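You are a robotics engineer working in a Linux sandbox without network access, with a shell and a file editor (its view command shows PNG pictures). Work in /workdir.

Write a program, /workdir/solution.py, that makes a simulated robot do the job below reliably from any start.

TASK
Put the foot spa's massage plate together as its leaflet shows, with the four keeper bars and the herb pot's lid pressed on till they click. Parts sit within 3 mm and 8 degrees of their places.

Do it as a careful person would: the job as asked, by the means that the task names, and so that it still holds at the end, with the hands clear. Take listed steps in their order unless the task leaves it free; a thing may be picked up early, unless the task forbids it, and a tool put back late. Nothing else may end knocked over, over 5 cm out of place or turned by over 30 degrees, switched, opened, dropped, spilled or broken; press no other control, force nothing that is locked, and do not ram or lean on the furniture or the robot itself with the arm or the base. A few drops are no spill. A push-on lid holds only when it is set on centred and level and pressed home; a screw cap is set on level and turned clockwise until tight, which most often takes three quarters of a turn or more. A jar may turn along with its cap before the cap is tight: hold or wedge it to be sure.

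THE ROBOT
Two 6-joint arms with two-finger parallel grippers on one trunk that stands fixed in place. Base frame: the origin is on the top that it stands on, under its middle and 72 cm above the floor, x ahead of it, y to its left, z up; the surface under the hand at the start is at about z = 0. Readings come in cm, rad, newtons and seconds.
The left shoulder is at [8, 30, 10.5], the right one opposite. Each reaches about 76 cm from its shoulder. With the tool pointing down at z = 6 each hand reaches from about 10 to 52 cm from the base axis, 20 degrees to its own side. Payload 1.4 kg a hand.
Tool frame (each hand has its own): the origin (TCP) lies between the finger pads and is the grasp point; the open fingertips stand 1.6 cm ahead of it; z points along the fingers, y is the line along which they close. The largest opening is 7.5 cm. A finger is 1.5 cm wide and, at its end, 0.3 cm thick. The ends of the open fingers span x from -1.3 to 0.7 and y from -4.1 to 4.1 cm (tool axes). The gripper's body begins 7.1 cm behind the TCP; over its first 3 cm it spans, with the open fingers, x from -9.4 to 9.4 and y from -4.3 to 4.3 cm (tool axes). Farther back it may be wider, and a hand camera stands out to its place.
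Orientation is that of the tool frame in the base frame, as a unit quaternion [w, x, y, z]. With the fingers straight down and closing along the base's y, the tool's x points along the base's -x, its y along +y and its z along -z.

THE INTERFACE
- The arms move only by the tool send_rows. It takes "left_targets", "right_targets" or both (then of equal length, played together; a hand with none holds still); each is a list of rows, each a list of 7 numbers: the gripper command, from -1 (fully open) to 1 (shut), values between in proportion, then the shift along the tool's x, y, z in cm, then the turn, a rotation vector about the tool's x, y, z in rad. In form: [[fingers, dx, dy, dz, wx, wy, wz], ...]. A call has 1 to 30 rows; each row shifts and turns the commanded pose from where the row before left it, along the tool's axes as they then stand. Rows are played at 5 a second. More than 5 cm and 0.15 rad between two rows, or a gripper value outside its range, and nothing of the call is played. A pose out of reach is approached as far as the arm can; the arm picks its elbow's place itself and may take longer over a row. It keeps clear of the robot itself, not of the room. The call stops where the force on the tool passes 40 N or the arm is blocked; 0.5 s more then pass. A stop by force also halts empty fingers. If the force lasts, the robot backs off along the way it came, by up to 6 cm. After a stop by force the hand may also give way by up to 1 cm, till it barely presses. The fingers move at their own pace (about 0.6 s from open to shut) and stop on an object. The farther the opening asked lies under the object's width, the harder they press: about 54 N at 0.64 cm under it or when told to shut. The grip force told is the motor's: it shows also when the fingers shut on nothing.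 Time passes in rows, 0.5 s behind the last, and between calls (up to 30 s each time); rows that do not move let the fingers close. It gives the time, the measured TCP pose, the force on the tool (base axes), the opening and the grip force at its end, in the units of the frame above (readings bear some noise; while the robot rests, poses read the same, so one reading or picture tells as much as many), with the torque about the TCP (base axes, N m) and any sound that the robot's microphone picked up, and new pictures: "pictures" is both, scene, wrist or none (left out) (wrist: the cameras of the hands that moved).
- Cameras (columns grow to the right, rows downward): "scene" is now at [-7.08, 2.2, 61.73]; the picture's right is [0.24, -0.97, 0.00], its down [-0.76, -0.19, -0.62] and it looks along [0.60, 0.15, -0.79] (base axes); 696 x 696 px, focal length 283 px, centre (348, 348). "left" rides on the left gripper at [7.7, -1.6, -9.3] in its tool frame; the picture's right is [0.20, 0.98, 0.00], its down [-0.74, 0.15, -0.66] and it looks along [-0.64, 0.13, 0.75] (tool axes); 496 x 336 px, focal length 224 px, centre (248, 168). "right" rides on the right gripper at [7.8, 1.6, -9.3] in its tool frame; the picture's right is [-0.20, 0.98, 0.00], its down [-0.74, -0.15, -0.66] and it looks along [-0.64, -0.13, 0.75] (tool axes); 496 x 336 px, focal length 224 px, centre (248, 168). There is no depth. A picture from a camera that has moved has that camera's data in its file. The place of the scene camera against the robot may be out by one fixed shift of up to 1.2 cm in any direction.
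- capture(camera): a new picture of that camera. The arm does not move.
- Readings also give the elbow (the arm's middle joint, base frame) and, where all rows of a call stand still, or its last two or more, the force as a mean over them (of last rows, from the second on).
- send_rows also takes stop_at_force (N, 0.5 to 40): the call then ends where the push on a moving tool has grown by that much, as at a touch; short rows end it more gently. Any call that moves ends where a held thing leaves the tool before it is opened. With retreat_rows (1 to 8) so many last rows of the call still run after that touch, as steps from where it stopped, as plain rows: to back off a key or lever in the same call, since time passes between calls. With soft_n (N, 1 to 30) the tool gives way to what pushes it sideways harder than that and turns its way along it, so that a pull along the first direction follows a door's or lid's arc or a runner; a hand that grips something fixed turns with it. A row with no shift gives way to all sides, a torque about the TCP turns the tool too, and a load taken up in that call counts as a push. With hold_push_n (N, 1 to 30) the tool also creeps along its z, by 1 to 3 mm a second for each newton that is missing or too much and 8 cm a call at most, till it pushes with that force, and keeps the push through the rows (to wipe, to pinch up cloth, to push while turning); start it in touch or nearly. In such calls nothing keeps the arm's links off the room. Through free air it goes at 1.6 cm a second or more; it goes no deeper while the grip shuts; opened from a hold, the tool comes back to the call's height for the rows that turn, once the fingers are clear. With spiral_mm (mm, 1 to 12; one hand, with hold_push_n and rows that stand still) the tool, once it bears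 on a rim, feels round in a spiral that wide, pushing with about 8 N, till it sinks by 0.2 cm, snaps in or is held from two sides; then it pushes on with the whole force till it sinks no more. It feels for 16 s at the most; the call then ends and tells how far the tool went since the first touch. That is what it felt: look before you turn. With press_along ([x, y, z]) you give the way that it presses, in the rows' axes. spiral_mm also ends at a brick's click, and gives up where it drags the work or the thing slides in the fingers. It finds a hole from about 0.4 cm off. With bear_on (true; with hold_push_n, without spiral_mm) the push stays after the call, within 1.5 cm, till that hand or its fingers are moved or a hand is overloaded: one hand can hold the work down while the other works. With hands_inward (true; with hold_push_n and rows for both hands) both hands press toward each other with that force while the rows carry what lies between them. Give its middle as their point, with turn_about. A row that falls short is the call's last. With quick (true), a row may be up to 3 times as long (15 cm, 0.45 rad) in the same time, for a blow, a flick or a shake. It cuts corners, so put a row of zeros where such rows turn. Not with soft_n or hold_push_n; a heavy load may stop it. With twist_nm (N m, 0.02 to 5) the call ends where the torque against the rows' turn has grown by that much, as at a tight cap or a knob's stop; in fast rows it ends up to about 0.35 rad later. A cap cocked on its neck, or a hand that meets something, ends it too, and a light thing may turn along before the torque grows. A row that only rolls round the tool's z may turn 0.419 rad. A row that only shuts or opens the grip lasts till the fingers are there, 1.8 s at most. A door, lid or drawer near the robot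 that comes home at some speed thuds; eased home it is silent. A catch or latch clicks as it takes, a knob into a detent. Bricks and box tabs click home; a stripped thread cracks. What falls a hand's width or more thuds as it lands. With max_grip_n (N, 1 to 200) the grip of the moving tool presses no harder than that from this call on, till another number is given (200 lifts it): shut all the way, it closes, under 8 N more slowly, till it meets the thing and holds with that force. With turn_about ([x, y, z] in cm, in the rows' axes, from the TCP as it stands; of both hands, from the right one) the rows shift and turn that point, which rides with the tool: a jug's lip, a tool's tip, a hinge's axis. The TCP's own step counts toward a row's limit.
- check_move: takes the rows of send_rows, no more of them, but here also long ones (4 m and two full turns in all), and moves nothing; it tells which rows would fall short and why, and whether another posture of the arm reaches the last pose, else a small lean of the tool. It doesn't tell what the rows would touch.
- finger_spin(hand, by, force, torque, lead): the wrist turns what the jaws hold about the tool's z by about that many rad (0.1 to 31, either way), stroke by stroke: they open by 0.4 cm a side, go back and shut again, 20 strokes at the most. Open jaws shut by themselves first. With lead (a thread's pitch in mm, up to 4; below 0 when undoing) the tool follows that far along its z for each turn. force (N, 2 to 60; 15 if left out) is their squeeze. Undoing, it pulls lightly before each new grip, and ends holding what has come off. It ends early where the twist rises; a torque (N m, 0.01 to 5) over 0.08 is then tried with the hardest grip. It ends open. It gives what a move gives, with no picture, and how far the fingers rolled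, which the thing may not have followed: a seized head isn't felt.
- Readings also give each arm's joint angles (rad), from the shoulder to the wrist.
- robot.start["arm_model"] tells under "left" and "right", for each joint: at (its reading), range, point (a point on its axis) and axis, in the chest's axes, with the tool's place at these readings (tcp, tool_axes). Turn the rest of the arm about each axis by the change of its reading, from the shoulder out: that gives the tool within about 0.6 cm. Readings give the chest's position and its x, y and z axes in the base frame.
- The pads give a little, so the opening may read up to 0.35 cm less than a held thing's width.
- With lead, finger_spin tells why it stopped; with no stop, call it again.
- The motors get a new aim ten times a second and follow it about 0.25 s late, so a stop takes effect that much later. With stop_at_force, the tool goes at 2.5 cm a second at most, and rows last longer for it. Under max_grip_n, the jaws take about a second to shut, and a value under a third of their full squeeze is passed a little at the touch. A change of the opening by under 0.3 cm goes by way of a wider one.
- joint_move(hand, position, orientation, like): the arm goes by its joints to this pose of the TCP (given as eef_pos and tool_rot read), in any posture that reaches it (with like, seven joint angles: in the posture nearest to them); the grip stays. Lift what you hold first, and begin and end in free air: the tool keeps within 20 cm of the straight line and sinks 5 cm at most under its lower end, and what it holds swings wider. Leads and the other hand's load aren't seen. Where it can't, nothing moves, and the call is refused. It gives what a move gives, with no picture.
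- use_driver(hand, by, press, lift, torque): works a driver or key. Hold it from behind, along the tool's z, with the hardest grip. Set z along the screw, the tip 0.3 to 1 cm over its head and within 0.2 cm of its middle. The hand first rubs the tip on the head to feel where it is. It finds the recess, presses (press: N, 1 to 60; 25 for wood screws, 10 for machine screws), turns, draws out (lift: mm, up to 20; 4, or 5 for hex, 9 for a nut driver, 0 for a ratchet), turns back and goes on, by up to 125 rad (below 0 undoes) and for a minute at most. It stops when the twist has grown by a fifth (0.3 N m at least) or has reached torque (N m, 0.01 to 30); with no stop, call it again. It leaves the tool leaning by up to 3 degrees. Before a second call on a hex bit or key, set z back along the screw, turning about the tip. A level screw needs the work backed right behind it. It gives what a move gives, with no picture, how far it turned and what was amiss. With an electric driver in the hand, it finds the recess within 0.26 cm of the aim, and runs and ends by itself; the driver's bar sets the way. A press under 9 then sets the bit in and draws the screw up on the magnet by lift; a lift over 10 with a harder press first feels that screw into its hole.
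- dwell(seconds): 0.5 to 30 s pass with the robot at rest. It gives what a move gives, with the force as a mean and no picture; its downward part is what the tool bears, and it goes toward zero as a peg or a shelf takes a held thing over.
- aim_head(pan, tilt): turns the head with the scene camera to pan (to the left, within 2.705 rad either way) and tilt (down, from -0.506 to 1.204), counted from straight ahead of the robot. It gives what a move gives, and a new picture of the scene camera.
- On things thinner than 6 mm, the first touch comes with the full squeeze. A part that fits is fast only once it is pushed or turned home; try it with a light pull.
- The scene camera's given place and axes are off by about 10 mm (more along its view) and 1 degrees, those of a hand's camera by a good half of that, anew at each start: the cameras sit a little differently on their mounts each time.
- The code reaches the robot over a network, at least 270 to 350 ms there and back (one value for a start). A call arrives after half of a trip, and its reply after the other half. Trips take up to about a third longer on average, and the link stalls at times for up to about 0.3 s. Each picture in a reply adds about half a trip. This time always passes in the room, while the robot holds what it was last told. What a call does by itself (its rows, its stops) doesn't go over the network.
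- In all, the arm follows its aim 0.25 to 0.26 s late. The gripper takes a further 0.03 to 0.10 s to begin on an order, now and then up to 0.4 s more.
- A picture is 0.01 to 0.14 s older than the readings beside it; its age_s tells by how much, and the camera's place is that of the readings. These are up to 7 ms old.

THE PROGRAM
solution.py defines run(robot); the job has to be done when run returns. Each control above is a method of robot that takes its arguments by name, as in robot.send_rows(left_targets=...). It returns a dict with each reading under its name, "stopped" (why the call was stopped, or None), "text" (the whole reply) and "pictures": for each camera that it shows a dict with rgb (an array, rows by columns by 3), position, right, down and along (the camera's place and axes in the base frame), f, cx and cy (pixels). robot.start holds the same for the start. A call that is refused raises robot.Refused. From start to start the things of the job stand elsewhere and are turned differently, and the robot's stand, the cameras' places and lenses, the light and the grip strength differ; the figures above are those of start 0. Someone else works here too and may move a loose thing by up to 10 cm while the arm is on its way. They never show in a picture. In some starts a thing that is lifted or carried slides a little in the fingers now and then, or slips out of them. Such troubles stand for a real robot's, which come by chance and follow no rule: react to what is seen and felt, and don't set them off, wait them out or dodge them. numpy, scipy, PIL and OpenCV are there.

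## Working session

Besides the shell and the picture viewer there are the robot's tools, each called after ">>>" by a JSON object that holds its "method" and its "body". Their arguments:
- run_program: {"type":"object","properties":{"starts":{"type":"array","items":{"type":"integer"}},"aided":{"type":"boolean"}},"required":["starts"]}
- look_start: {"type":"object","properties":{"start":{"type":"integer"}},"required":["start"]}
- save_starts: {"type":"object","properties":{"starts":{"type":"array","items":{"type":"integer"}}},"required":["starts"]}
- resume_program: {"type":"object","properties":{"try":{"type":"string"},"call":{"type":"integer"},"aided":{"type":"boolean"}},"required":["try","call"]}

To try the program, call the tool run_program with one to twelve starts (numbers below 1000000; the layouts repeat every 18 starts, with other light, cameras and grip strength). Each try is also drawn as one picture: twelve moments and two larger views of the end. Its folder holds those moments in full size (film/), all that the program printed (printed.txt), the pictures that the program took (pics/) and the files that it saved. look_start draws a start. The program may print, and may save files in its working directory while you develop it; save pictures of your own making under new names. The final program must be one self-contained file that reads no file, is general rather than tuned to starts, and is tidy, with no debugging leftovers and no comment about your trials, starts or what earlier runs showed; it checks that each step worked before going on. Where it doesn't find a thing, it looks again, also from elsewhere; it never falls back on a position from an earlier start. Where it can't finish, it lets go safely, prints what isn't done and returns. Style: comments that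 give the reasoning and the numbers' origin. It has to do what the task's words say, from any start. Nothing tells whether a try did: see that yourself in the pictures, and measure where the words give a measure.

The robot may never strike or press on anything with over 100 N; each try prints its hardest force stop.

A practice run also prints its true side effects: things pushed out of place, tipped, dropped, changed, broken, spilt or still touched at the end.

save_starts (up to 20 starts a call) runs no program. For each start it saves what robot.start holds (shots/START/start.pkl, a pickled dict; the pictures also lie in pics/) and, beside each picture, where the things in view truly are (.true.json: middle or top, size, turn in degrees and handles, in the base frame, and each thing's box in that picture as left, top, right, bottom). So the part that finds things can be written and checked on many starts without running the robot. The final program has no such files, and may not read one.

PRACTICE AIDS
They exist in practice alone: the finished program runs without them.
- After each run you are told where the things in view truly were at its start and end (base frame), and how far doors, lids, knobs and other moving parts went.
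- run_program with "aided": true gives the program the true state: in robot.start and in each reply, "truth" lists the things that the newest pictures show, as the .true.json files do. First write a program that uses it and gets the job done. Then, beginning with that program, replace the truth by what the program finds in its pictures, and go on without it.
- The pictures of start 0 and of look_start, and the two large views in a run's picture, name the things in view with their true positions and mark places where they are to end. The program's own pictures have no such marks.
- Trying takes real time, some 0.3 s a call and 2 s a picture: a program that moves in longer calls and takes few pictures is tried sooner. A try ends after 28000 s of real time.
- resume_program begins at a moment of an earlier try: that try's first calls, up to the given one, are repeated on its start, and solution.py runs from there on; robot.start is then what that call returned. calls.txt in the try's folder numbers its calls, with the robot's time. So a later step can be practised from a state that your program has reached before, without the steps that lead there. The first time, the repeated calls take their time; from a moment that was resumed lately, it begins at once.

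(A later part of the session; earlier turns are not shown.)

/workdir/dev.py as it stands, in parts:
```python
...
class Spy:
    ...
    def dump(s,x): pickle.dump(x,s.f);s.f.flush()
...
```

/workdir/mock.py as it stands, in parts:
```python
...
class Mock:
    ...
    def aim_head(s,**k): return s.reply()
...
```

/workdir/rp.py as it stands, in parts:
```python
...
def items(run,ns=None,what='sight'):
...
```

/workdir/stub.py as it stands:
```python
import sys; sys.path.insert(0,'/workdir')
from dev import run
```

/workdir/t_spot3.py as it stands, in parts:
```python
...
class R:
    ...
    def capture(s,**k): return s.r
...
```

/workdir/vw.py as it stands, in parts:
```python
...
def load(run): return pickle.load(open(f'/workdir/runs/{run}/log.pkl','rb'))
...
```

View /workdir/v/a.png

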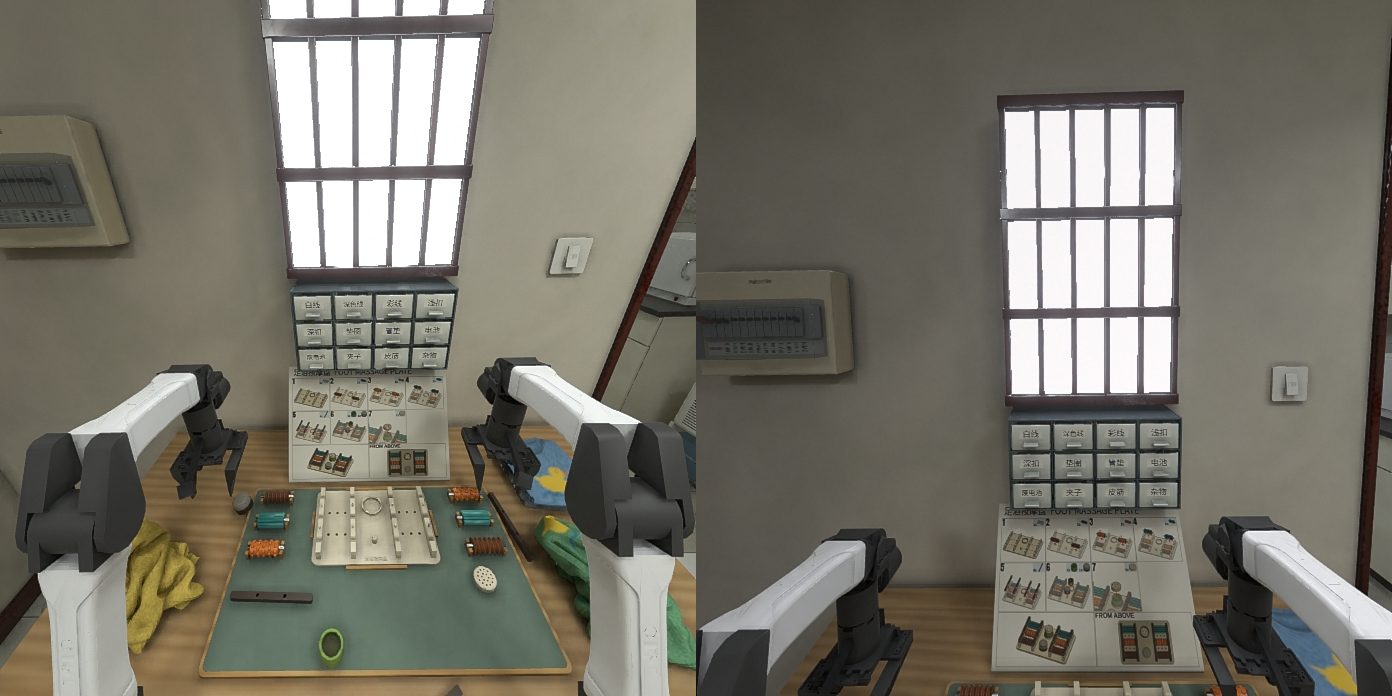

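View /workdir/runs/019_start48/film/11_8s.png

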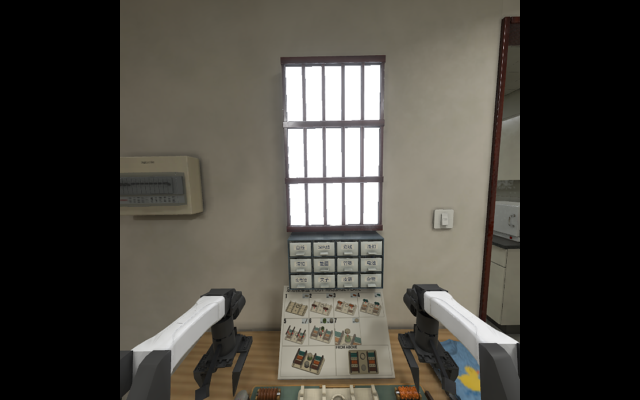

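```bash
cd /workdir; cat > solution.py <<'E'
import pickle
def run(robot):
    out=[]
    for pan,tilt in ((-.3,.55),):
        r=robot.aim_head(pan=pan,tilt=tilt);out.append(r['pictures']['scene']);print([t for t in r['truth'] if 'drawer' in t['name'] or 'leaflet' in t['name']][:3],[t['name'] for t in r['truth']][13:],r['text'][650:])
    out.append(robot.capture(camera='left')['pictures']['left'])
    pickle.dump((out,robot.start),open('v.pk','wb'))
E
```

```text
(no output)
```

>>> {"method": "resume_program", "body": {"try": "018_start48", "call": 342, "aided": true}}

```text
start 48: the program ran to its end; ended at 951 s after 2 calls; force stops 0; side effects: sundries drawer12 is still touched; picture: runs/020_start48/film.png
truly, at the start (base frame, cm): ribbed brown roller middle [46.4, 18.5, 2.6], turned -90.0 degrees; ribbed brown roller middle [34.4, -26.5, 2.6], turned -90.0 degrees; knobbed orange roller middle [46.4, -26.5, 2.6], turned -90.0 degrees; knobbed orange roller middle [34.4, 18.5, 2.6], turned -90.0 degrees; fluted teal roller middle [40.4, 18.5, 2.6], turned -90.0 degrees; fluted teal roller middle [40.4, -26.5, 2.6], turned -90.0 degrees; pumice disc middle [45.4, 26.7, 2.2], turned 156.0 degrees; herb pot middle [19.2, 4.2, 2.3], turned -87.0 degrees; keeper bar middle [11.4, -8.3, 0.6], turned -152.0 degrees; keeper bar middle [26.5, 15.5, 1.5], turned -2.0 degrees; keeper bar middle [40.0, -34.0, 1.1], turned -80.0 degrees; keeper bar middle [10.6, 15.6, 0.6], turned -164.0 degrees; herb pot lid middle [28.8, -24.0, 1.7], turned -161.0 degrees; yellow t-shirt middle [29.6, 40.4, 3.0]; green t-shirt middle [28.9, -46.0, 2.6]; folded child's t-shirt middle [54.0, -49.0, 3.1], turned -89.0 degrees
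truly, at the end (base frame, cm): ribbed brown roller middle [35.5, 3.9, 3.3], turned -90.0 degrees; ribbed brown roller middle [35.4, -12.1, 3.3], turned -90.0 degrees; knobbed orange roller middle [40.4, -12.1, 3.3], turned 90.0 degrees; knobbed orange roller middle [40.5, 3.9, 3.3], turned -90.0 degrees; fluted teal roller middle [45.5, 3.9, 3.3], turned -90.0 degrees; fluted teal roller middle [45.4, -12.2, 3.3], turned 90.0 degrees; pumice disc middle [45.4, 26.7, 2.2], turned 156.0 degrees; herb pot middle [19.2, 4.2, 2.3], turned -87.0 degrees; keeper bar middle [40.4, -8.6, 4.5], turned 90.0 degrees; keeper bar middle [40.5, 7.4, 4.5], turned 90.0 degrees; keeper bar middle [40.4, -15.6, 4.5], turned -90.0 degrees; keeper bar middle [25.9, 8.4, 1.5], turned -178.0 degrees; herb pot lid middle [28.8, -24.0, 1.7], turned -161.0 degrees; massage leaflet middle [62.0, -4.0, 13.3], turned -90.0 degrees; massage plate middle [40.4, -4.1, 2.8], turned -90.0 degrees; yellow t-shirt middle [29.6, 40.4, 3.0]
[{'name': 'massage leaflet', 'centre': [62.0, -4.0, 13.3], 'size': [42.0, 19.3, 26.5], 'yaw': -90.0, 'tilt': 0, 'foot_top_z': [0.0, 26.5]}] ['massage leaflet', 'massage plate', 'yellow t-shirt']  N
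chest position: [0.0, -0.0, 10.49]
chest axes: [[1.0, 0.0, 0.0], [0.0, 1.0, -0.0001], [0.0, 0.0001, 1.0]]
head pan, tilt: [-0.3, 0.55]
hardest press of base, trunk or arm so far: 43 N
stops so far: 1
```

```bash
cd /workdir; cp stub.py solution.py; python3 - <<'E'
import pickle,cv2,numpy as np
o,st=pickle.load(open('runs/020_start48/v.pk','rb'))
im=cv2.imread(sorted(__import__('glob').glob('runs/020_start48/film/*'))[-1]);print(im.shape)
cv2.imwrite('v/a.png',cv2.resize(o[0]['rgb'][150:520,130:500,::-1],None,fx=2.4,fy=2.4,interpolation=cv2.INTER_CUBIC))
print({k:v for k,v in o[0].items() if k!='rgb'})
E
```

```text
(400, 640, 3)
{'position': array([-5.21, -3.34, 65.41]), 'right': array([-2.958e-01, -9.552e-01,  1.000e-04]), 'down': array([-0.4993,  0.1546, -0.8525]), 'along': array([ 0.8144, -0.2522, -0.5227]), 'f': 300.0, 'cx': 348.0, 'cy': 348.0, 'age_s': 0.045}
```

View /workdir/v/a.png

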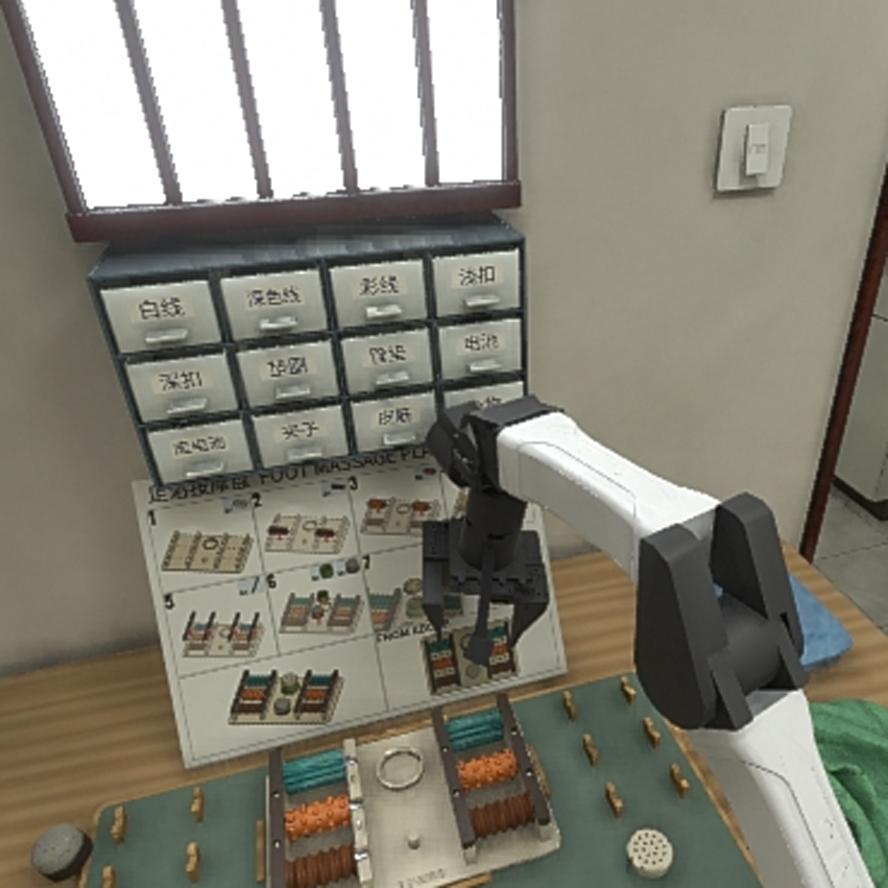

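```bash
cd /workdir && ls && wc -l src/*.py && cat src/f_room.py
```

```text
__pycache__
build.py
cal0.pkl
cl.py
cm.pkl
crop.py
dev.py
dv.py
e1.py
e2.py
e3.py
e4.py
e5.py
ed.py
fing.pkl
fitset.pkl
holes.pkl
kin.py
lg.py
lint.py
mk.sh
mock.py
nt.sh
old
pics
pum.pk
pv.py
rol.pk
rp.py
runs
s7a.pk
s7b.pk
scenes.pkl
shots
sm.sh
sol.py
solution.py
src
src_010
src_012
src_014
src_016
st1.pk
st1.py
st10.py
st11.py
st12.py
st2.py
st3.py
st4.py
st5.py
st6.py
st7.py
st8.py
st9.py
start0
stub.py
t1.py
t2.py
t3.py
t4.py
t5.py
t_b6.py
t_b7.py
t_bar.py
t_bar2.py
t_bar3.py
t_bar4.py
t_bar5.py
t_barset.py
t_blk.py
t_far.py
t_far2.py
t_far3.py
t_far4.py
t_far5.py
t_hand.py
t_hand2.py
t_holes.py
t_leaf.py
t_leaf2.py
t_near.py
t_plan.py
t_plan2.py
t_roll.py
t_sight.py
t_spot.py
t_spot2.py
t_spot3.py
tr.py
v
vf.py
views.pkl
vw.py
    70 src/a_geo.py
   321 src/b_fit.py
   183 src/c_shapes.py
    77 src/d_chain.py
    55 src/e_body.py
   158 src/f_room.py
   201 src/g_arm.py
    54 src/h_plan.py
   106 src/i_survey.py
   347 src/j_bench.py
   552 src/k_job.py
  2124 total
from e_body import *
# --------------------------------------------------------------------------------------
# Room: what the hand must keep clear of.  A block is (pose, (a, b, r, h)): an upright prism of
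# half height h on a rectangle of half sides a and b that is rounded out by r.
# --------------------------------------------------------------------------------------

TIPS = (0, 0, 1.64)                  # the point between the fingertips, in the tool's frame
BOARD_X, BOARD_Y = (-23.8, 10.2), (-29, 29)       # the work board, in the plate's frame
TABLE_END = 32                       # the table's far edge, in the same frame


def box_block(xs, ys, zs):
    middle, half = np.mean([xs, ys, zs], axis=1), np.ptp([xs, ys, zs], axis=1) / 2
    return pose(middle), (half[0], half[1], 0, half[2])


def drum_block(middle, radius, top):
    return pose((*middle, top / 2)), (0, 0, radius, top / 2)


def moved(T, blocks):
    return [(T @ B, size) for B, size in blocks]


GROUND = [box_block((-99, 99), (-99, 99), (-9, -MAT)), box_block(BOARD_X, BOARD_Y, (-9, 0)),
          box_block((-8.5, 8.5), (-13, 13), (-9, SLAB))]
FIXTURES = (
    [box_block((-7.5, 7.5), (y - 0.5, y + 0.5), (0, WALL)) for y in WALLS]
    + [drum_block((x, y), 0.25, PEG) for x in PEGS for y in WALLS]
    + [drum_block(RING, 2.3, RING_TOP), drum_block(POST, 0.6, POST_TOP)]
    + [box_block((x - 1.3, x + 1.3), (y - 0.3, y + 0.3), (0, 1.9)) for x, y in CHEEKS])
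# The leaflet, an A3 card, stands 1.5 cm behind the board and leans back by 30 degrees on a flat foot.
LEAFLET = (moved(pose((11.7, 0, -MAT), rot(EY * 30 * DEG)), [box_block((0, 1), (-21, 21), (0, 30))])
           + [box_block((11.7, TABLE_END), (-21, 21), (-9, -0.5))])
# What a hand passes over on its way: a loose part may lie anywhere, and laundry beside the board.
CLUTTER = ([box_block((-99, 99), (-99, 99), (-9, 4.2))]
           + [box_block((-26, 30), (31 * k, 70 * k), (-9, 9.6)) for k in (-1, 1)])
# The feet of the camera's column and of the arms, and what stands on them, in the base frame.
FEET = [drum_block((0, 0), 6, 3)] + [box_block((2, 10), (y - 10, y + 10), (0, 0.9)) for y in (-30, 30)]
ROBOT = FEET + [drum_block((0, 0), 4.5, 60)] + [drum_block((6, y), 5.5, 13) for y in (-30, 30)]
# The robot's own guard against meeting itself is coarser than that.  These blocks, balls on the
# hand and a tube round the upper arm match what check_move refuses to within about 1 cm.
GUARDED = ([drum_block((-2, 0), 1, 60), drum_block((0, 0), 3.6, 5.2)]
           + [b for y in (-30, 30) for b in (drum_block((6, y), 3.5, 14), box_block((4.2, 7.8), (y - 9, y + 9), (0, 5)))])
GUARD = np.array([(x, y * k, z, r) for k in (-1, 1) for x, y, z, r in
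                  ((0, 2.5, 0.3, 2.7), (-3, 1.2, -7, 7.5), (8.3, 1.6, -12.8, 2.9), (-7.3, 4.6, -17.6, 3.2))])
UPPER_ARM = 2.9


def clearance(poses, balls, blocks):
    """For each pose, how near balls (x, y, z, radius) that ride with it come to the blocks."""
    points = (balls[:, :3] @ poses[:, :3, :3].transpose(0, 2, 1) + poses[:, None, :3, 3]).astype(np.float32)
    low, high = points.min(axis=(0, 1)) - 3, points.max(axis=(0, 1)) + 3
    least = np.full(len(poses), 3.0)     # beyond 3 cm, all is equally clear
    for T, (a, b, r, h) in blocks:
        extent = np.abs(T[:3, :3]) @ [a + r, b + r, h]
        if (T[:3, 3] + extent > low).all() and (T[:3, 3] - extent < high).all():
            x, y, z = np.moveaxis(np.abs((points - np.float32(T[:3, 3])) @ np.float32(T[:3, :3])), -1, 0)
            least = np.minimum(least, (beyond(beyond(x - a, y - b) - r, z - h) - balls[:, 3]).min(axis=1))
    return least


def beyond(u, v):
    """The signed distance from the quadrant u < 0, v < 0."""
    return np.hypot(np.maximum(u, 0), np.maximum(v, 0)) + np.minimum(np.maximum(u, v), 0)


def off_board(x, y):
    """How far outside the board a place in the plate's frame lies; negative on the board."""
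    return beyond(np.abs(x - np.mean(BOARD_X)) - np.ptp(BOARD_X) / 2, np.abs(y) - BOARD_Y[1])


@functools.lru_cache(maxsize=8)
def hand_balls(opening):
    """The hand as balls; those far from the fingertips are larger, as their places are less sure."""
    balls = []
    for z in (1.64, 1.2, 0.7, 0.2, -0.4, -1.1, -2, -3, -4, -5, -6):
        flare = np.interp(-z, (-1.64, -0.24, 3.6, 6), (-0.64, -1.93, -5.4, -8))
        thick = np.interp(-z, (-1.64, 1.1, 4.8), (0.32, 0.8, 2.4))
        for t, side in itertools.product(np.linspace(0, 1, 4), (-1, 1)):
            y = opening / 2 + thick * (1 - 0.4 * t)
            balls.append((0.55 + t * (flare - 0.55), side * y, z, 0.06 * (1.64 - z)))
        balls += [(x, side * opening / 2, z, 0) for x in (0.55, flare) for side in (-1, 1) if z > 1]
    balls += [(x, y, z, 1.7) for x in (-8, -4.3, -0.5) for y in (-3.5, 0, 3.5) for z in (-7.2, -10, -13)]
    balls += [(7.8, y, -10.2, 2.5) for y in (-1.6, 1.6)] + [(4, 0, -11, 2.3), (-4.4, 0, -17, 5)]
    return np.array(balls)


# --------------------------------------------------------------------------------------
# The kinds of part, the ways to grip them, and the leaflet's steps.
# --------------------------------------------------------------------------------------


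class Kind:
    """A kind of part.

    size: its block.  width: what the fingers read on it.  entry: how far above its seat it can
    first meet the plate.  spins: the turns that leave it the same.  grips: lists of tool poses in
    its frame, the deepest and so the safest first.
    """

    def __init__(self, name, shape, size, width, entry, spins, grips, rest=np.eye(3), clicks=False):
        self.name, self.shape, self.size, self.width, self.entry = name, shape, size, width, entry
        self.spins, self.grips, self.rest, self.clicks = np.array(spins), np.concatenate(grips), rest, clicks
        self.shallowness = np.repeat(np.arange(len(grips)), len(grips[0]))
        a, b, r, h = size
        self.round, self.lies = r > 0, rest[2, 2] < 0.5
        self.height = r if self.lies else h      # of its middle over the ground
        rim = ([(r * np.cos(t), r * np.sin(t)) for t in np.arange(16) * np.pi / 8] if self.round
               else [(x, y) for x in np.linspace(-a, a, 31) for y in (-b, b)])
        self.balls = np.array([(x, y, z, 0) for x, y in rim for z in np.linspace(-h, h, 5 if self.lies else 2)])

    def like(self, T, other):
        """The pose T, turned within the kind's symmetry to lie nearest to the other pose."""
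        if not self.round:
            return max(T @ self.spins, key=lambda S: S[:3, 0] @ other[:3, 0])
        axis = T[:3, 2] * (np.sign(T[:3, 2] @ other[:3, 2]) if self.lies else 1)
        return pose(T[:3, 3], turn_between(other[:3, 2], axis) @ other[:3, :3])


def grips_at(points, pinch=TIPS, R=DOWN):
    """Tool poses that put its point `pinch` on each point, pitched about the closing line."""
    return [pose(p, R @ rot(EY * pitch * DEG)) @ pose(-np.array(pinch))
            for p in points for pitch in np.arange(-49, 50, 7)]


def spins_about_z(count):
    return list(turns(2, np.arange(count) * 2 * np.pi / count))


def roller(colour, *outline):
    """It is gripped at its middle, or near an end where something stands beside the middle."""
    spins = [flip @ spin for flip in turns(0, np.array([0, np.pi])) for spin in spins_about_z(60)]
    grips = [grips_at([(0, 0, along)], (-0.4, 0, z), rot(EY * np.pi / 2))
             for along, z in ((0, 0.65), (0, 1.05), (-2, 0.85), (2, 0.85))]
    return Kind(colour + " roller", roller_shape(*outline), (0, 0, 1.5, 2.85), 2.95, 2.2, spins, grips, rot(EX * np.pi / 2))


BROWN = roller("brown", 1.44, 1.5, 1.5, 0.04, (-1.4, 0, 2.5))
ORANGE = roller("orange", 1.38, 1.15, 1.16, 0.1, (-1.1, 0, 2.5))
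TEAL = roller("teal", 1.455, 1.285, 1.305, 0.12, (2.5, -1.4, 0))
BAR = Kind("keeper bar", bar_shape(0.6, -0.58, 0.47, 7.49, PEGS), (7.5, 0.6, 0, 0.55), 1.13, 0.8, spins_about_z(2),
           [grips_at([(x, 0, z) for x in (-6, -2.5, 0, 2.5, 6)]) for z in (-0.3, -0.1, 0.1)], clicks=True)
POT = Kind("herb pot", pot_shape(), (0, 0, 1.9, 1.4), 3.7, 0.7, spins_about_z(24),
           [grips_at([(0, 0, z)]) for z in (-0.3, 0)])
PUMICE = Kind("pumice disc", pumice_shape(), (0, 0, 2.1, 1.7), 4.0, 1.2, spins_about_z(36),
              [grips_at([(0, 0, z)]) for z in (-1.2, -0.9, 0.1)])
LID = Kind("herb pot lid", lid_shape(), (0, 0, 2.0, 0.8), 3.86, 0.55, spins_about_z(24),
           [grips_at([(0, 0, z)]) for z in (-0.5, -0.25)], clicks=True)

# The leaflet's steps 2 to 7, in order: each kind, and where its parts' middles go in the plate's frame.
STEPS = {BROWN: [(SLOTS[0], y, SLOT + 0.3) for y in LANES],
         ORANGE: [(SLOTS[1], y, SLOT + 0.3) for y in LANES],
         TEAL: [(SLOTS[2], y, SLOT + 0.3) for y in LANES],
         BAR: [(0, y, WALL + 0.55) for y in WALLS],
         POT: [(*RING, SLAB + 1.4)],
         PUMICE: [(*POST, SLAB + 1.7)],
         LID: [(*RING, SLAB + 2.8 + 0.3)]}
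```

```bash
cd /workdir && cat src/e_body.py src/g_arm.py
```

```text
from c_shapes import *
from d_chain import *


class Body(Chain):
    """The arm as it truly stands: the chain with its errors, learnt from sightings of the plate."""

    # Spreads of: the base's pose, the joints' zeros, their give per rad, and the tool's pose.
    # Together they make up the centimetre and the 2 to 6 degrees by which the readings are off.
    SPREAD = np.r_[1.5, 1.5, 0.7, DEG * np.r_[0.7, 0.7, 1, 0.8, 0.7, 0.7, 2.5, 1.5, 3], [0.6 * DEG] * 6,
                   [0.25] * 3, [0.3 * DEG] * 3]
    MIDDLE = np.array([0, 0.5, 1.4, 1.1, np.pi / 2, 0])     # a usual working posture
    SCATTER = inv(spread(0.08, 0.2))                        # what the model leaves unexplained

    def __init__(self, start, side):
        super().__init__(start, side)
        self.errors = np.zeros(len(self.SPREAD))
        self.covariance = np.eye(len(self.SPREAD))          # of the errors, in units of their spreads
        self.sightings = []              # (joint angles, the tool's true pose, its weights)

    def true_pose(self, q, errors=None):
        e = self.errors if errors is None else errors
        T = self.forward(q + e[6:12] + e[12:18] * (q - self.MIDDLE))
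        return nudged(self.base, e[:6]) @ inv(self.base) @ T @ nudged(np.eye(4), e[18:])

    def angles_for(self, T):
        """The readings at which the tool truly has the pose T."""
        e = self.errors
        q = self.inverse(self.base @ inv(nudged(self.base, e[:6])) @ T @ inv(nudged(np.eye(4), e[18:])))
        return (q - e[6:12] + e[12:18] * self.MIDDLE) / (1 + e[12:18])

    def rates(self, q):
        """How the tool's pose changes with each error."""
        T = self.true_pose(q)
        return np.stack([twist_between(T, self.true_pose(q, self.errors + 1e-3 * step)) / 1e-3
                         for step in np.diag(self.SPREAD)], axis=-1)

    def doubt(self, q):
        """The covariance of the tool's true pose."""
        rate = self.rates(q)
        return rate @ self.covariance @ rate.T + self.SCATTER

    def learn(self, q, T, covariance):
        """Takes in a sighting; gives the twist that is left between the model and it."""
        information = inv(covariance + self.SCATTER)
        self.sightings = self.sightings[-50:] + [(q, T, np.linalg.cholesky(information).T)]
        angles, poses, weights = map(np.array, zip(*self.sightings))
        for _ in range(2):
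            miss = (weights @ twist_between(self.true_pose(angles), poses)[..., None])[..., 0]
            trust = 1 / np.sqrt(1 + (miss ** 2).mean(axis=1, keepdims=True) / 9)
            rate = np.vstack(trust[..., None] * weights @ self.rates(angles))
            self.covariance = inv(rate.T @ rate + np.eye(len(self.SPREAD)))
            pull = rate.T @ (trust * miss).ravel() - self.errors / self.SPREAD
            self.errors = self.errors + self.SPREAD * (self.covariance @ pull)
        return self.SCATTER @ information @ twist_between(self.true_pose(q), T)
from f_room import *
# --------------------------------------------------------------------------------------
# An arm's moves.  "Aims" are commanded poses; all other poses are true ones.
# --------------------------------------------------------------------------------------

OPEN = 7.5                           # the fingers' largest opening
GRIP_N = 30                          # enough to press a part home by friction, which takes under 15 N


class Trouble(Exception):
    """A step did not work out; the caller may try again."""


def way_out(T):
    """Halfway between back and up, in the plane in which the fingers slide past what lies between them."""
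    y = T[..., :3, 1]
    return unit(unit(EZ - y[..., 2:] * y) - T[..., :3, 2])


class Arm:
    def __init__(self, robot, side):
        self.robot, self.side = robot, side
        self.body = Body(robot.start, side)
        self.snaps = self.pops = 0       # how often a part was heard to click on, and to come off
        self.read(robot.start)
        self.aim, self.opening = self.reading, OPEN
        self.trail = np.zeros(6)         # by how much the aim leads the reading in a slow descent
        self.residual = np.zeros(6)      # by how much the last sighting corrects the body model here
        self.load, self.hold = None, None    # the part in the fingers, and its pose in the tool's frame
        self.failures = []               # tool poses at which something went wrong
        self.mount = self.find_mount(View(robot.start["pictures"][side]))
        self.white = None                # the plate's colour in this camera
        self.park = self.leaning((16, 54 * np.sign(self.body.base[1, 3]), 14), 5 * DEG, 0)

    def read(self, reply):
        w, x, y, z = reply[self.side + "_tool_rot"]
        self.reading = pose(reply[self.side + "_eef_pos"], Rotation.from_quat([x, y, z, w]).as_matrix())
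        self.q = self.body.inverse(self.reading)
        self.width = reply[self.side + "_gripper_width"]
        heard = str(reply.get("heard"))
        self.snaps += heard.count("snap")
        self.pops += heard.count("pop")

    def find_mount(self, view):
        """The camera's true pose on the hand, from where it sees the open fingers."""
        view.T = inv(self.reading) @ view.told
        guesses = [pose(view.T[:3, 2] * depth) for depth in np.arange(-1.6, 1.7, 0.4)]
        return inv(locate(view, hand_shape(OPEN), np.eye(4), spread(0.9, 0.6), guesses, 50, 9).T) @ view.T

    @property
    def tool(self):
        return nudged(self.body.true_pose(self.q), self.residual)

    def leaning(self, place, pitch, roll):
        """The tool pointing down, pitched outward from the arm's foot and rolled about its axis."""
        x, y = np.array(place[:2]) - self.body.base[:2, 3]
        return pose(place, rot(EZ * np.arctan2(y, x)) @ rot(-EY * pitch) @ rot(EZ * roll) @ DOWN)

    def rows(self, aims):
        steps = inv([self.aim] + aims[:-1]) @ aims
        fingers = np.full(len(steps), 1 - 2 * self.opening / OPEN)
        return {self.side + "_targets": np.c_[fingers, steps[:, :3, 3], rotvec(steps[:, :3, :3])].tolist()}

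    def play(self, aims, **options):
        """Sends the aims, and gives the last reply."""
        for first in range(0, len(aims), 30):
            some = aims[first:first + 30]
            reply = self.robot.send_rows(**self.rows(some), **options)
            self.read(reply)
            self.aim = some[-1]
            short = "out of reach" in reply["text"]
            if short or reply["stopped"]:
                self.aim, self.trail = self.reading, np.zeros(6)     # the robot does the same
            if self.load and self.width < self.load.kind.width - 0.5:
                raise Trouble(f"the {self.load.kind.name} slipped out of the fingers")
            if reply["stopped"]:
                raise Trouble(reply["stopped"])
            if short and norm(twist_between(self.reading, some[-1]) / np.repeat([2, 0.2], 3)) > 1:
                raise Trouble(f"the {self.side} hand fell short")
        return reply

    def view(self, picture, opening):
        return View(picture, self.tool @ self.mount, [(hand_shape(round(opening, 1)), inv(self.mount), 0.15)])

    def look(self):
        """A picture from the hand at rest."""
        picture = self.play([self.aim], pictures="wrist")["pictures"][self.side]
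        return self.view(picture, self.width)

    def set_fingers(self, opening):
        self.opening = min(opening, OPEN)
        self.play([self.aim] * 4, max_grip_n=GRIP_N)

    def aim_for(self, T):
        return nudged(self.body.forward(self.body.angles_for(nudged(T, -self.residual))), self.trail)

    def line(self, *legs):
        """Aims along straight lines; each leg is a pose and the cm that a row takes toward it."""
        aims = [self.aim]
        for T, pace in legs:
            start = aims[-1]
            twist = twist_between(start, self.aim_for(T))
            count = int(max(norm(twist[:3]) / pace, norm(twist[3:]) / (0.1 * min(pace, 1))) + 0.999) or 1
            aims += [nudged(start, twist * (k + 1) / count) for k in range(count)]
        return aims[1:]

    def glide(self, *legs):
        aims = self.line(*legs)
        self.play(aims + aims[-1:])

    def is_at(self, T, within):
        """Height counts little: the joints stick and slip by up to 3 mm that way, which does no harm."""
        miss = twist_between(self.tool, T)
        return norm(miss[:2]) < within and abs(miss[2]) < 0.3 and norm(miss[3:]) < 20 * DEG * within

    def settle(self, T, within):
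        """Brings the tool to T despite the joints' friction.

        The arm trails its aim by about the same amount whenever it has come slowly straight down.
        So it comes down to T, and hops up and comes down again with that amount added.
        """
        most = np.repeat([0.9, 0.06], 3)         # more than this is a touch, not friction
        for _ in range(4):
            top = shifted(T, 0.6 * EZ)
            self.glide((top, 0.7), (top, 1), (T, 0.21))
            self.trail = np.clip(twist_between(self.reading, self.aim), -most, most)
            if self.is_at(T, within):
                break

    def sink(self, T):
        """Where the joints have stuck short of T, aims lower, by what adds 10 N at the most."""
        for level in (0.35, 0.7):
            if self.tool[2, 3] - T[2, 3] > 0.2:
                self.glide((shifted(T, -level * EZ), 0.2))

    def balls(self):
        balls = hand_balls(max(self.width, self.opening))
        if self.load:
            own = self.load.kind.balls
            balls = np.vstack([balls, np.c_[apply(self.hold, own[:, :3]), own[:, 3]]])
        return balls

    def guard_gap(self, q):
        """For each row of joint angles, how far the robot's guard is from stopping the hand."""
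        poses, joints = self.body.forward(q), self.body.joints(q)
        points = GUARD[:, :3] @ poses[:, :3, :3].transpose(0, 2, 1) + (poses[:, :3, 3] - joints[:, 0])[:, None]
        link = (joints[:, 1] - joints[:, 0])[:, None]
        along = np.clip((points * link).sum(axis=2) / (link * link).sum(axis=2), 0, 1)[..., None]
        own = (norm(points - along * link, axis=2) - GUARD[:, 3]).min(axis=1) - UPPER_ARM
        return np.minimum(own, clearance(poses, GUARD, GUARDED))

    def sweep(self, stops):
        """Joint angles along straight lines in joint space, in steps that one row may take."""
        path = [stops[0]]
        for a, b in zip(stops, stops[1:]):
            poses = self.body.forward(np.linspace(a, b, 9))
            steps = twist_between(poses[:-1], poses[1:])
            count = int(8 * max(norm(steps[:, :3], axis=1).max() / 3, norm(steps[:, 3:], axis=1).max() / 0.135)) + 1
            path += list(np.linspace(a, b, count + 1)[1:])
            if norm(b - a) > 0.02:
                path.append(b)           # the arm follows late, and would cut the corner

    def route(self, T, blocks, clutter):
        """Aims to T: up, across and down, as low as keeps 1.5 cm from everything.

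        Near the robot itself, the hand first draws away toward the middle of its workspace.
        """
        body, balls = self.body, self.balls()
        first, last = body.inverse(self.aim), body.angles_for(T)
        ends = np.array([body.true_pose(first), T])
        wanted = min(1.5, clearance(ends, balls, blocks).min() - 0.1)
        guard_wanted = min(1, self.guard_gap(np.array([first, last])).min() - 0.1)
        near = norm(twist_between(*ends) / np.repeat([6, 0.7], 3)) < 1
        routes = []
        for detour, height in itertools.product((False, True), (0, 8, 10, 12, 14, 17)):
            raised = shifted(ends, np.outer(np.maximum(height - ends[:, 2, 3], 0), EZ))
            high = list(np.clip(body.angles_for(raised), body.limits[:, 0] + 0.04, body.limits[:, 1] - 0.04))
            if detour:
                middle = self.leaning((30, 0.6 * body.base[1, 3], max(height, 14)), 10 * DEG, 0)
                high.insert(1, np.r_[body.inverse(middle)[:5], (first[5] + last[5]) / 2])
            path = self.sweep([first, *high, last])
            gap = min(clearance(body.true_pose(path), balls, blocks).min() - wanted,
                      self.guard_gap(path).min() - guard_wanted,
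                      0 if near else clearance(body.true_pose(self.sweep(high)), balls, clutter).min())
            routes.append((gap, path[1:]))
            if gap >= 0:
                break
        return list(body.forward(max(routes, key=lambda route: route[0])[1]))

    def travel(self, T, blocks, clutter):
        aims = self.route(T, blocks, clutter)
        self.trail, self.residual = self.trail * np.r_[EZ, 0, 0, 0], np.zeros(6)
        self.play(aims)

    def is_allowed(self, standoff, T, blocks, clutter):
        """Asks the robot whether the hand may come to T, with 5 mm to spare all round, and lift from there."""
        aims = self.route(standoff, blocks, clutter)
        aims = aims[::-1][::len(aims) // 23 + 1][::-1]
        aims += [self.aim_for(shifted(T, 0.5 * way)) for way in (0 * EX, EX, EY, -EX, -EY, 9 * EZ)]
        return "fall short" not in self.robot.check_move(**self.rows(aims))["text"]
```

```bash
cd /workdir && cat src/d_chain.py src/h_plan.py src/i_survey.py
```

```text
from a_geo import *
# --------------------------------------------------------------------------------------
# Kinematics.  An arm is a turret, three parallel pitch joints and a two-joint wrist whose
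# axes meet, so both directions have a closed form.  Everything here takes whole arrays.
# --------------------------------------------------------------------------------------

JOINTS = [0, 1, 3, 4, 5, 6]          # the third of the seven readings is no joint on these arms
DOWN = np.diag([-1.0, 1.0, -1.0])    # the tool's axes with the fingers straight down


def turns(axis, angles):
    """Poses that turn about axis 0, 1 or 2 by these angles."""
    T = np.zeros(np.shape(angles) + (4, 4)) + np.eye(4)
    i, j = (axis + 1) % 3, (axis + 2) % 3
    T[..., i, i] = T[..., j, j] = np.cos(angles)
    T[..., j, i], T[..., i, j] = np.sin(angles), -np.sin(angles)
    return T


def wrapped(angle):
    return (angle + np.pi) % (2 * np.pi) - np.pi


class Chain:
    """The arm as its motors read it, measured from the model in the first reply."""

    def __init__(self, start, side):
        model = start["arm_model"][side]
        chest = pose(start["chest position"], Rotation.from_matrix(np.array(start["chest axes"]).T).as_matrix())
        at, self.limits = np.array(model["at"])[JOINTS], np.array(model["range"])[JOINTS]
        points, axes = np.array(model["point"])[JOINTS], unit(np.array(model["axis"])[JOINTS])
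        if axes[0, 2] < 0:               # a mirrored arm counts its turret the other way
            at[0] *= -1
            self.limits[0] = -self.limits[0, ::-1]
        self.base = chest @ pose(points[0])
        tool = pose(model["tcp"], Rotation.from_matrix(np.array(model["tool_axes"]).T).as_matrix())
        wrist = points[5] + axes[5] * ((points[4] - points[5]) @ axes[5])
        self.to_tool = pose(-apply(inv(tool), wrist) * [1, 0, 1])
        # In the arm's own plane a point is the complex number height + i * reach.
        flat = (np.vstack([points[1:4], wrist]) - points[0]) @ rot(EZ * at[0])
        flat = flat[:, 2] + 1j * flat[:, 0]
        self.shoulder = flat[0]
        self.links = np.diff(flat) * np.exp(-1j * np.cumsum(at[1:4]))
        self.limits[2, 0] = np.angle(self.links[0] / self.links[1]) + 0.15     # never quite stretched

    def joints(self, q):
        """The places of shoulder, elbow, forearm's end and wrist."""
        links = self.links * np.exp(1j * np.cumsum(q[..., 1:4], axis=-1))
        flat = self.shoulder + np.cumsum(np.concatenate([0 * links[..., :1], links], axis=-1), axis=-1)
        return apply(self.base, np.stack([flat.imag * np.cos(q[..., :1]), flat.imag * np.sin(q[..., :1]), flat.real], -1))

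    def forward(self, q):
        T = (self.base @ turns(2, q[..., 0]) @ turns(1, q[..., 1:4].sum(axis=-1))
             @ turns(0, q[..., 4] - np.pi / 2) @ turns(2, q[..., 5]))
        T[..., :3, 3] = self.joints(q)[..., 3, :]
        return T @ self.to_tool

    def inverse(self, T):
        """Joint angles, elbow up; where the arm is too short, it stretches toward the pose."""
        W = inv(self.base) @ T @ inv(self.to_tool)
        turret = np.arctan2(W[..., 1, 3], W[..., 0, 3])
        W = turns(2, -turret) @ W
        pitch = np.arctan2(W[..., 0, 2], W[..., 2, 2]) % (2 * np.pi)
        target = W[..., 2, 3] + 1j * W[..., 0, 3] - self.shoulder - self.links[2] * np.exp(1j * pitch)
        a, b = np.abs(self.links[:2])
        cosine = (np.abs(target) ** 2 - a * a - b * b) / (2 * a * b)
        bend = np.arccos(np.clip(cosine, -1, 1))
        upper = np.angle(target) - np.arctan2(b * np.sin(bend), a + b * np.cos(bend))
        shoulder = wrapped(upper - np.angle(self.links[0]))
        elbow = upper + bend - np.angle(self.links[1]) - shoulder
        return np.stack([turret, shoulder, elbow, pitch - shoulder - elbow,
                         np.pi / 2 - np.arcsin(np.clip(W[..., 1, 2], -1, 1)),
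                         np.arctan2(W[..., 1, 0], W[..., 1, 1])], axis=-1)

    def slack(self, q):
        """How far, in rad, the nearest joint is from its stop; below 0 the pose is out of reach."""
        return np.minimum(q - self.limits[:, 0], self.limits[:, 1] - q).min(axis=-1)
from g_arm import *
# --------------------------------------------------------------------------------------
# Choosing grips.
# --------------------------------------------------------------------------------------

STANDOFF = 4.5                       # the hand looks from this far before it reaches for a part
TAKE_GAP, LEAVE_GAP = 1.2, 0.6       # how much wider than a part the fingers come, and go
ROLL = 57 * DEG                      # a bar tipped past 45 degrees falls on its next face
ROLL_GAP = 1.2                       # so much wider, the fingers let it turn over between them
# The tool poses in which the fingertips touch the origin from above.
FINGERTIP = np.array([spin @ grip for spin in spins_about_z(24) for grip in grips_at([(0, 0, 0)])])


def awkwardness(arm, poses, openings, ground, blocks, near=None):
    """A cost for coming down to each tool pose, where the fingers take these openings; inf if it can't be done.

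    Each term is about 1 where its matter begins to be a nuisance.
    """
    body, flat = arm.body, poses.reshape(-1, 4, 4)
    cost = np.full(len(flat), np.inf)
    out = way_out(flat)
    q, raised, lifted = (body.angles_for(shifted(flat, way * STANDOFF)) for way in (0, out, EZ))
    slack = np.min([body.slack(angles) for angles in (q, raised, lifted)], axis=0)
    tilt = np.arccos(np.clip(-flat[:, 2, 2], -1, 1))
    can = np.flatnonzero((slack > 0) & (tilt < 62 * DEG))
    balls = np.unique(np.vstack([hand_balls(opening) for opening in openings]), axis=0)
    if len(can):
        over = clearance(flat[can], balls, ground)
        can, over = can[over > 0], over[over > 0]
    if len(can):
        T = flat[can]
        gap = np.min([clearance(T, balls, blocks), clearance(shifted(T, out[can] * 1.5), balls, blocks),
                      clearance(shifted(T, out[can] * STANDOFF), hand_balls(OPEN), ground + blocks)], axis=0)
        guard = np.min([arm.guard_gap(angles[can]) for angles in (q, raised, lifted)], axis=0)
        # The camera judges places best when it looks down steeply.
        slant = np.arccos(unit(T[:, :3, :3] @ arm.mount[:3, 3])[:, 2])
        total = ((tilt[can] / (25 * DEG)) ** 2 + (0.25 / (slack[can] + 0.05)) ** 2
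                 + 0.3 / (np.maximum(gap, 0) + 0.05) + 60 * np.maximum(-gap, 0)
                 + np.maximum(2 - over / 0.15, 0) ** 2 + np.maximum(2.5 - guard, 0) ** 2
                 + (np.maximum(slant - 42 * DEG, 0) / (12 * DEG)) ** 2)
        for failure in arm.failures:     # another try is made in another way
            total += 6 * np.exp(-((twist_between(T, failure) / np.repeat([4, 0.4], 3)) ** 2).sum(axis=1))
        if near is not None:             # no change of mind for a small gain
            total += np.minimum(norm(twist_between(T, near)[:, 3:], axis=1) / 0.3, 2)
        # As a last resort, a finger may brush past something.
        cost[can] = np.where((gap > -0.25) & (guard > -0.5), total, np.inf)
    return cost.reshape(poses.shape[:-2])


def best_grips(arm, kind, T, grips, gap, ground, blocks, near=None):
    """For each grip on a part at T: the least cost over the part's spins, and that tool pose."""
    poses = T @ kind.spins @ grips[:, None]
    cost = awkwardness(arm, poses, [kind.width, kind.width + gap], ground, blocks, near)
    return cost.min(axis=1), poses[np.arange(len(cost)), cost.argmin(axis=1)]
from h_plan import *
# --------------------------------------------------------------------------------------
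# Survey: finding the board and the loose parts by colour, in pictures redrawn from above.
# --------------------------------------------------------------------------------------

CELL = 0.25                          # about one pixel of the scene camera
TABLE = np.stack(np.meshgrid(np.arange(0, 78, CELL), np.arange(-62, 62, CELL), [0], indexing="ij"), axis=-1)[:, :, 0]

# Measured colours as log(red / green), log(blue / green) and log(brightness), each relative to
# the plate's white, which takes out a camera's cast: (means, spreads).
PALETTE = {
    "brown": ((0.37, -0.31, -1.3), (0.08, 0.1, 0.4)),
    "orange": ((0.54, -0.68, -0.85), (0.09, 0.18, 0.4)),
    "teal": ((-0.65, 0.05, -1), (0.16, 0.06, 0.4)),
    "green": ((-0.26, -0.55, -1.1), (0.08, 0.14, 0.45)),
    "dark": ((0.09, -0.02, -1.25), (0.07, 0.07, 0.35)),
    "grey": ((0, 0.04, -0.45), (0.05, 0.05, 0.3)),
    "white": ((0, 0, 0.08), (0.04, 0.05, 0.17)),
    "mat": ((-0.19, 0.01, -0.55), (0.04, 0.04, 0.3)),
    "wood": ((0.17, -0.24, -0.4), (0.06, 0.11, 0.3)),
    "green cloth": ((-0.55, -0.2, -0.9), (0.12, 0.07, 0.4)),
    "yellow cloth": ((0.05, -0.8, -0.7), (0.06, 0.2, 0.4)),
    "blue cloth": ((-0.3, 0.3, -0.5), (0.1, 0.1, 0.4))}
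# How much each colour speaks for a kind, the most distinct kinds first.  The herbs are dark, and
# a bar has a grey sheen.
LOOKS = {BROWN: {"brown": 1}, ORANGE: {"orange": 1, "brown": 0.3}, TEAL: {"teal": 1}, POT: {"green": 1.2, "dark": 0.3},
         LID: {"white": 1.1}, BAR: {"dark": 1, "grey": 0.9}, PUMICE: {"grey": 1, "dark": 0.6, "white": 0.6}}


def from_above(view, height):
    return sample(view.rgb, view.pixels(apply(inv(view.T), TABLE + EZ * height))).clip(0)


def stencil_axes(reach, yaw):
    """For each cell of a square stencil, its place in a frame that is turned by yaw."""
    u, v = np.mgrid[-reach:reach + CELL / 2:CELL, -reach:reach + CELL / 2:CELL]
    return u * np.cos(yaw) + v * np.sin(yaw), v * np.cos(yaw) - u * np.sin(yaw)


def filtered(image, stencil):
    return cv2.filter2D(np.float32(image), -1, np.float32(stencil), borderType=cv2.BORDER_CONSTANT)


def find_plate(view):
    """The plate's pose, or None.  The view's camera is corrected so that it sees the plate there."""
    top = np.log(from_above(view, MAT) + 10)
    green = top[..., 1] - top[..., 0]
    green = np.clip(green - np.median(green), 0, 0.25)       # the mat is greener than the wood
    guesses = []
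    for yaw in np.arange(-30, 31, 2.5) * DEG:
        x, y = stencil_axes(42, yaw)
        outside, plate = off_board(x, y), (np.abs(x) < 8.5) & (np.abs(y) < 13)
        mat, rest = (outside < -0.7) & ~plate, (-0.7 < outside) & (outside < 2) | plate
        score = filtered(green, mat / mat.sum() - rest / rest.sum())
        guesses.append((score.max(), yawed(TABLE.reshape(-1, 3)[score.argmax()] + EZ * MAT, yaw)))
    guess = max(guesses, key=lambda guess: guess[0])[1]
    fit = refine(view, BOARD, guess, guess, spread(2, 2), (10, 8, 6, 4, 3, 2, 2))
    if fit.share < 0.6:
        return None
    # The board lies level on the table, so its seeming tilt and height are the camera's errors.
    eye = view.T[:3, 3]
    x, y, _ = eye + turn_between(fit.T[:3, 2], EZ) @ (fit.T[:3, 3] - eye)
    plate = yawed((x, y, MAT), yaw_of(fit.T))
    view.T = plate @ inv(fit.T) @ view.T
    return plate


def white_of(view, plate):
    """The colour of the plate's lit floor in this picture."""
    points = np.array(list(itertools.product(range(-7, 8), range(-10, 11), [SLAB])), float)
    M = inv(view.T) @ plate
    colours = sample(view.rgb, view.pixels(apply(M, points[view.shows(PLATE, M, points)])))
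    return np.median(colours[colours.sum(axis=1) >= np.median(colours.sum(axis=1))], axis=0)


def tints(top, white):
    """For each colour of the palette, how likely each cell is to show it."""
    log = np.log(top / np.float32(white) + 0.03)
    features = np.dstack([log[..., 0] - log[..., 1], log[..., 2] - log[..., 1], log.mean(axis=2)])
    likely = {name: (1 + (((features - np.float32(mean)) / np.float32(sigma)) ** 2).sum(axis=2) / 6) ** -4.5
              / np.float32(np.prod(sigma)) for name, (mean, sigma) in PALETTE.items()}
    total = sum(likely.values())
    return {name: value / total for name, value in likely.items()}


def blobs(tint, plain, kind, count):
    """The best (score, place, yaw) of patches that have the kind's size and tint, and plain ground all round."""
    a, b, r, h = kind.size
    a, b, r = (h, r, 0) if kind.lies else (a, b, r)
    yaws = np.arange(0, 180, 180 if r else 3 if kind is BAR else 15) * DEG
    scores = []
    for yaw in yaws:
        x, y = stencil_axes(np.ceil(a + r + 3), yaw)
        outside = beyond(np.abs(x) - a, np.abs(y) - b) - r
        inner, ring = outside < 0, (1 < outside) & (outside < 2.2)
        # The poorest side counts: the floor beyond the table's edge has plain ground on one side, too.
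        sides = [ring & (way > 0) for way in (y, -y, x, -x)[:4 if r else 2]]
        around = np.min([filtered(plain, side / side.sum()) for side in sides], axis=0)
        scores.append(filtered(tint, inner / inner.sum()) + around - 1)
    scores, found = np.array(scores), []
    for _ in range(count):
        k, i, j = np.unravel_index(scores.argmax(), scores.shape)
        found.append((scores[k, i, j], TABLE[i, j], yaws[k]))
        x, y, _ = np.moveaxis(apply(inv(yawed(TABLE[i, j], yaws[k])), TABLE), -1, 0)
        scores[:, (np.abs(x) < 1.5 * (a + r)) & (np.abs(y) < b + r + 0.8)] = -1
    return found
```

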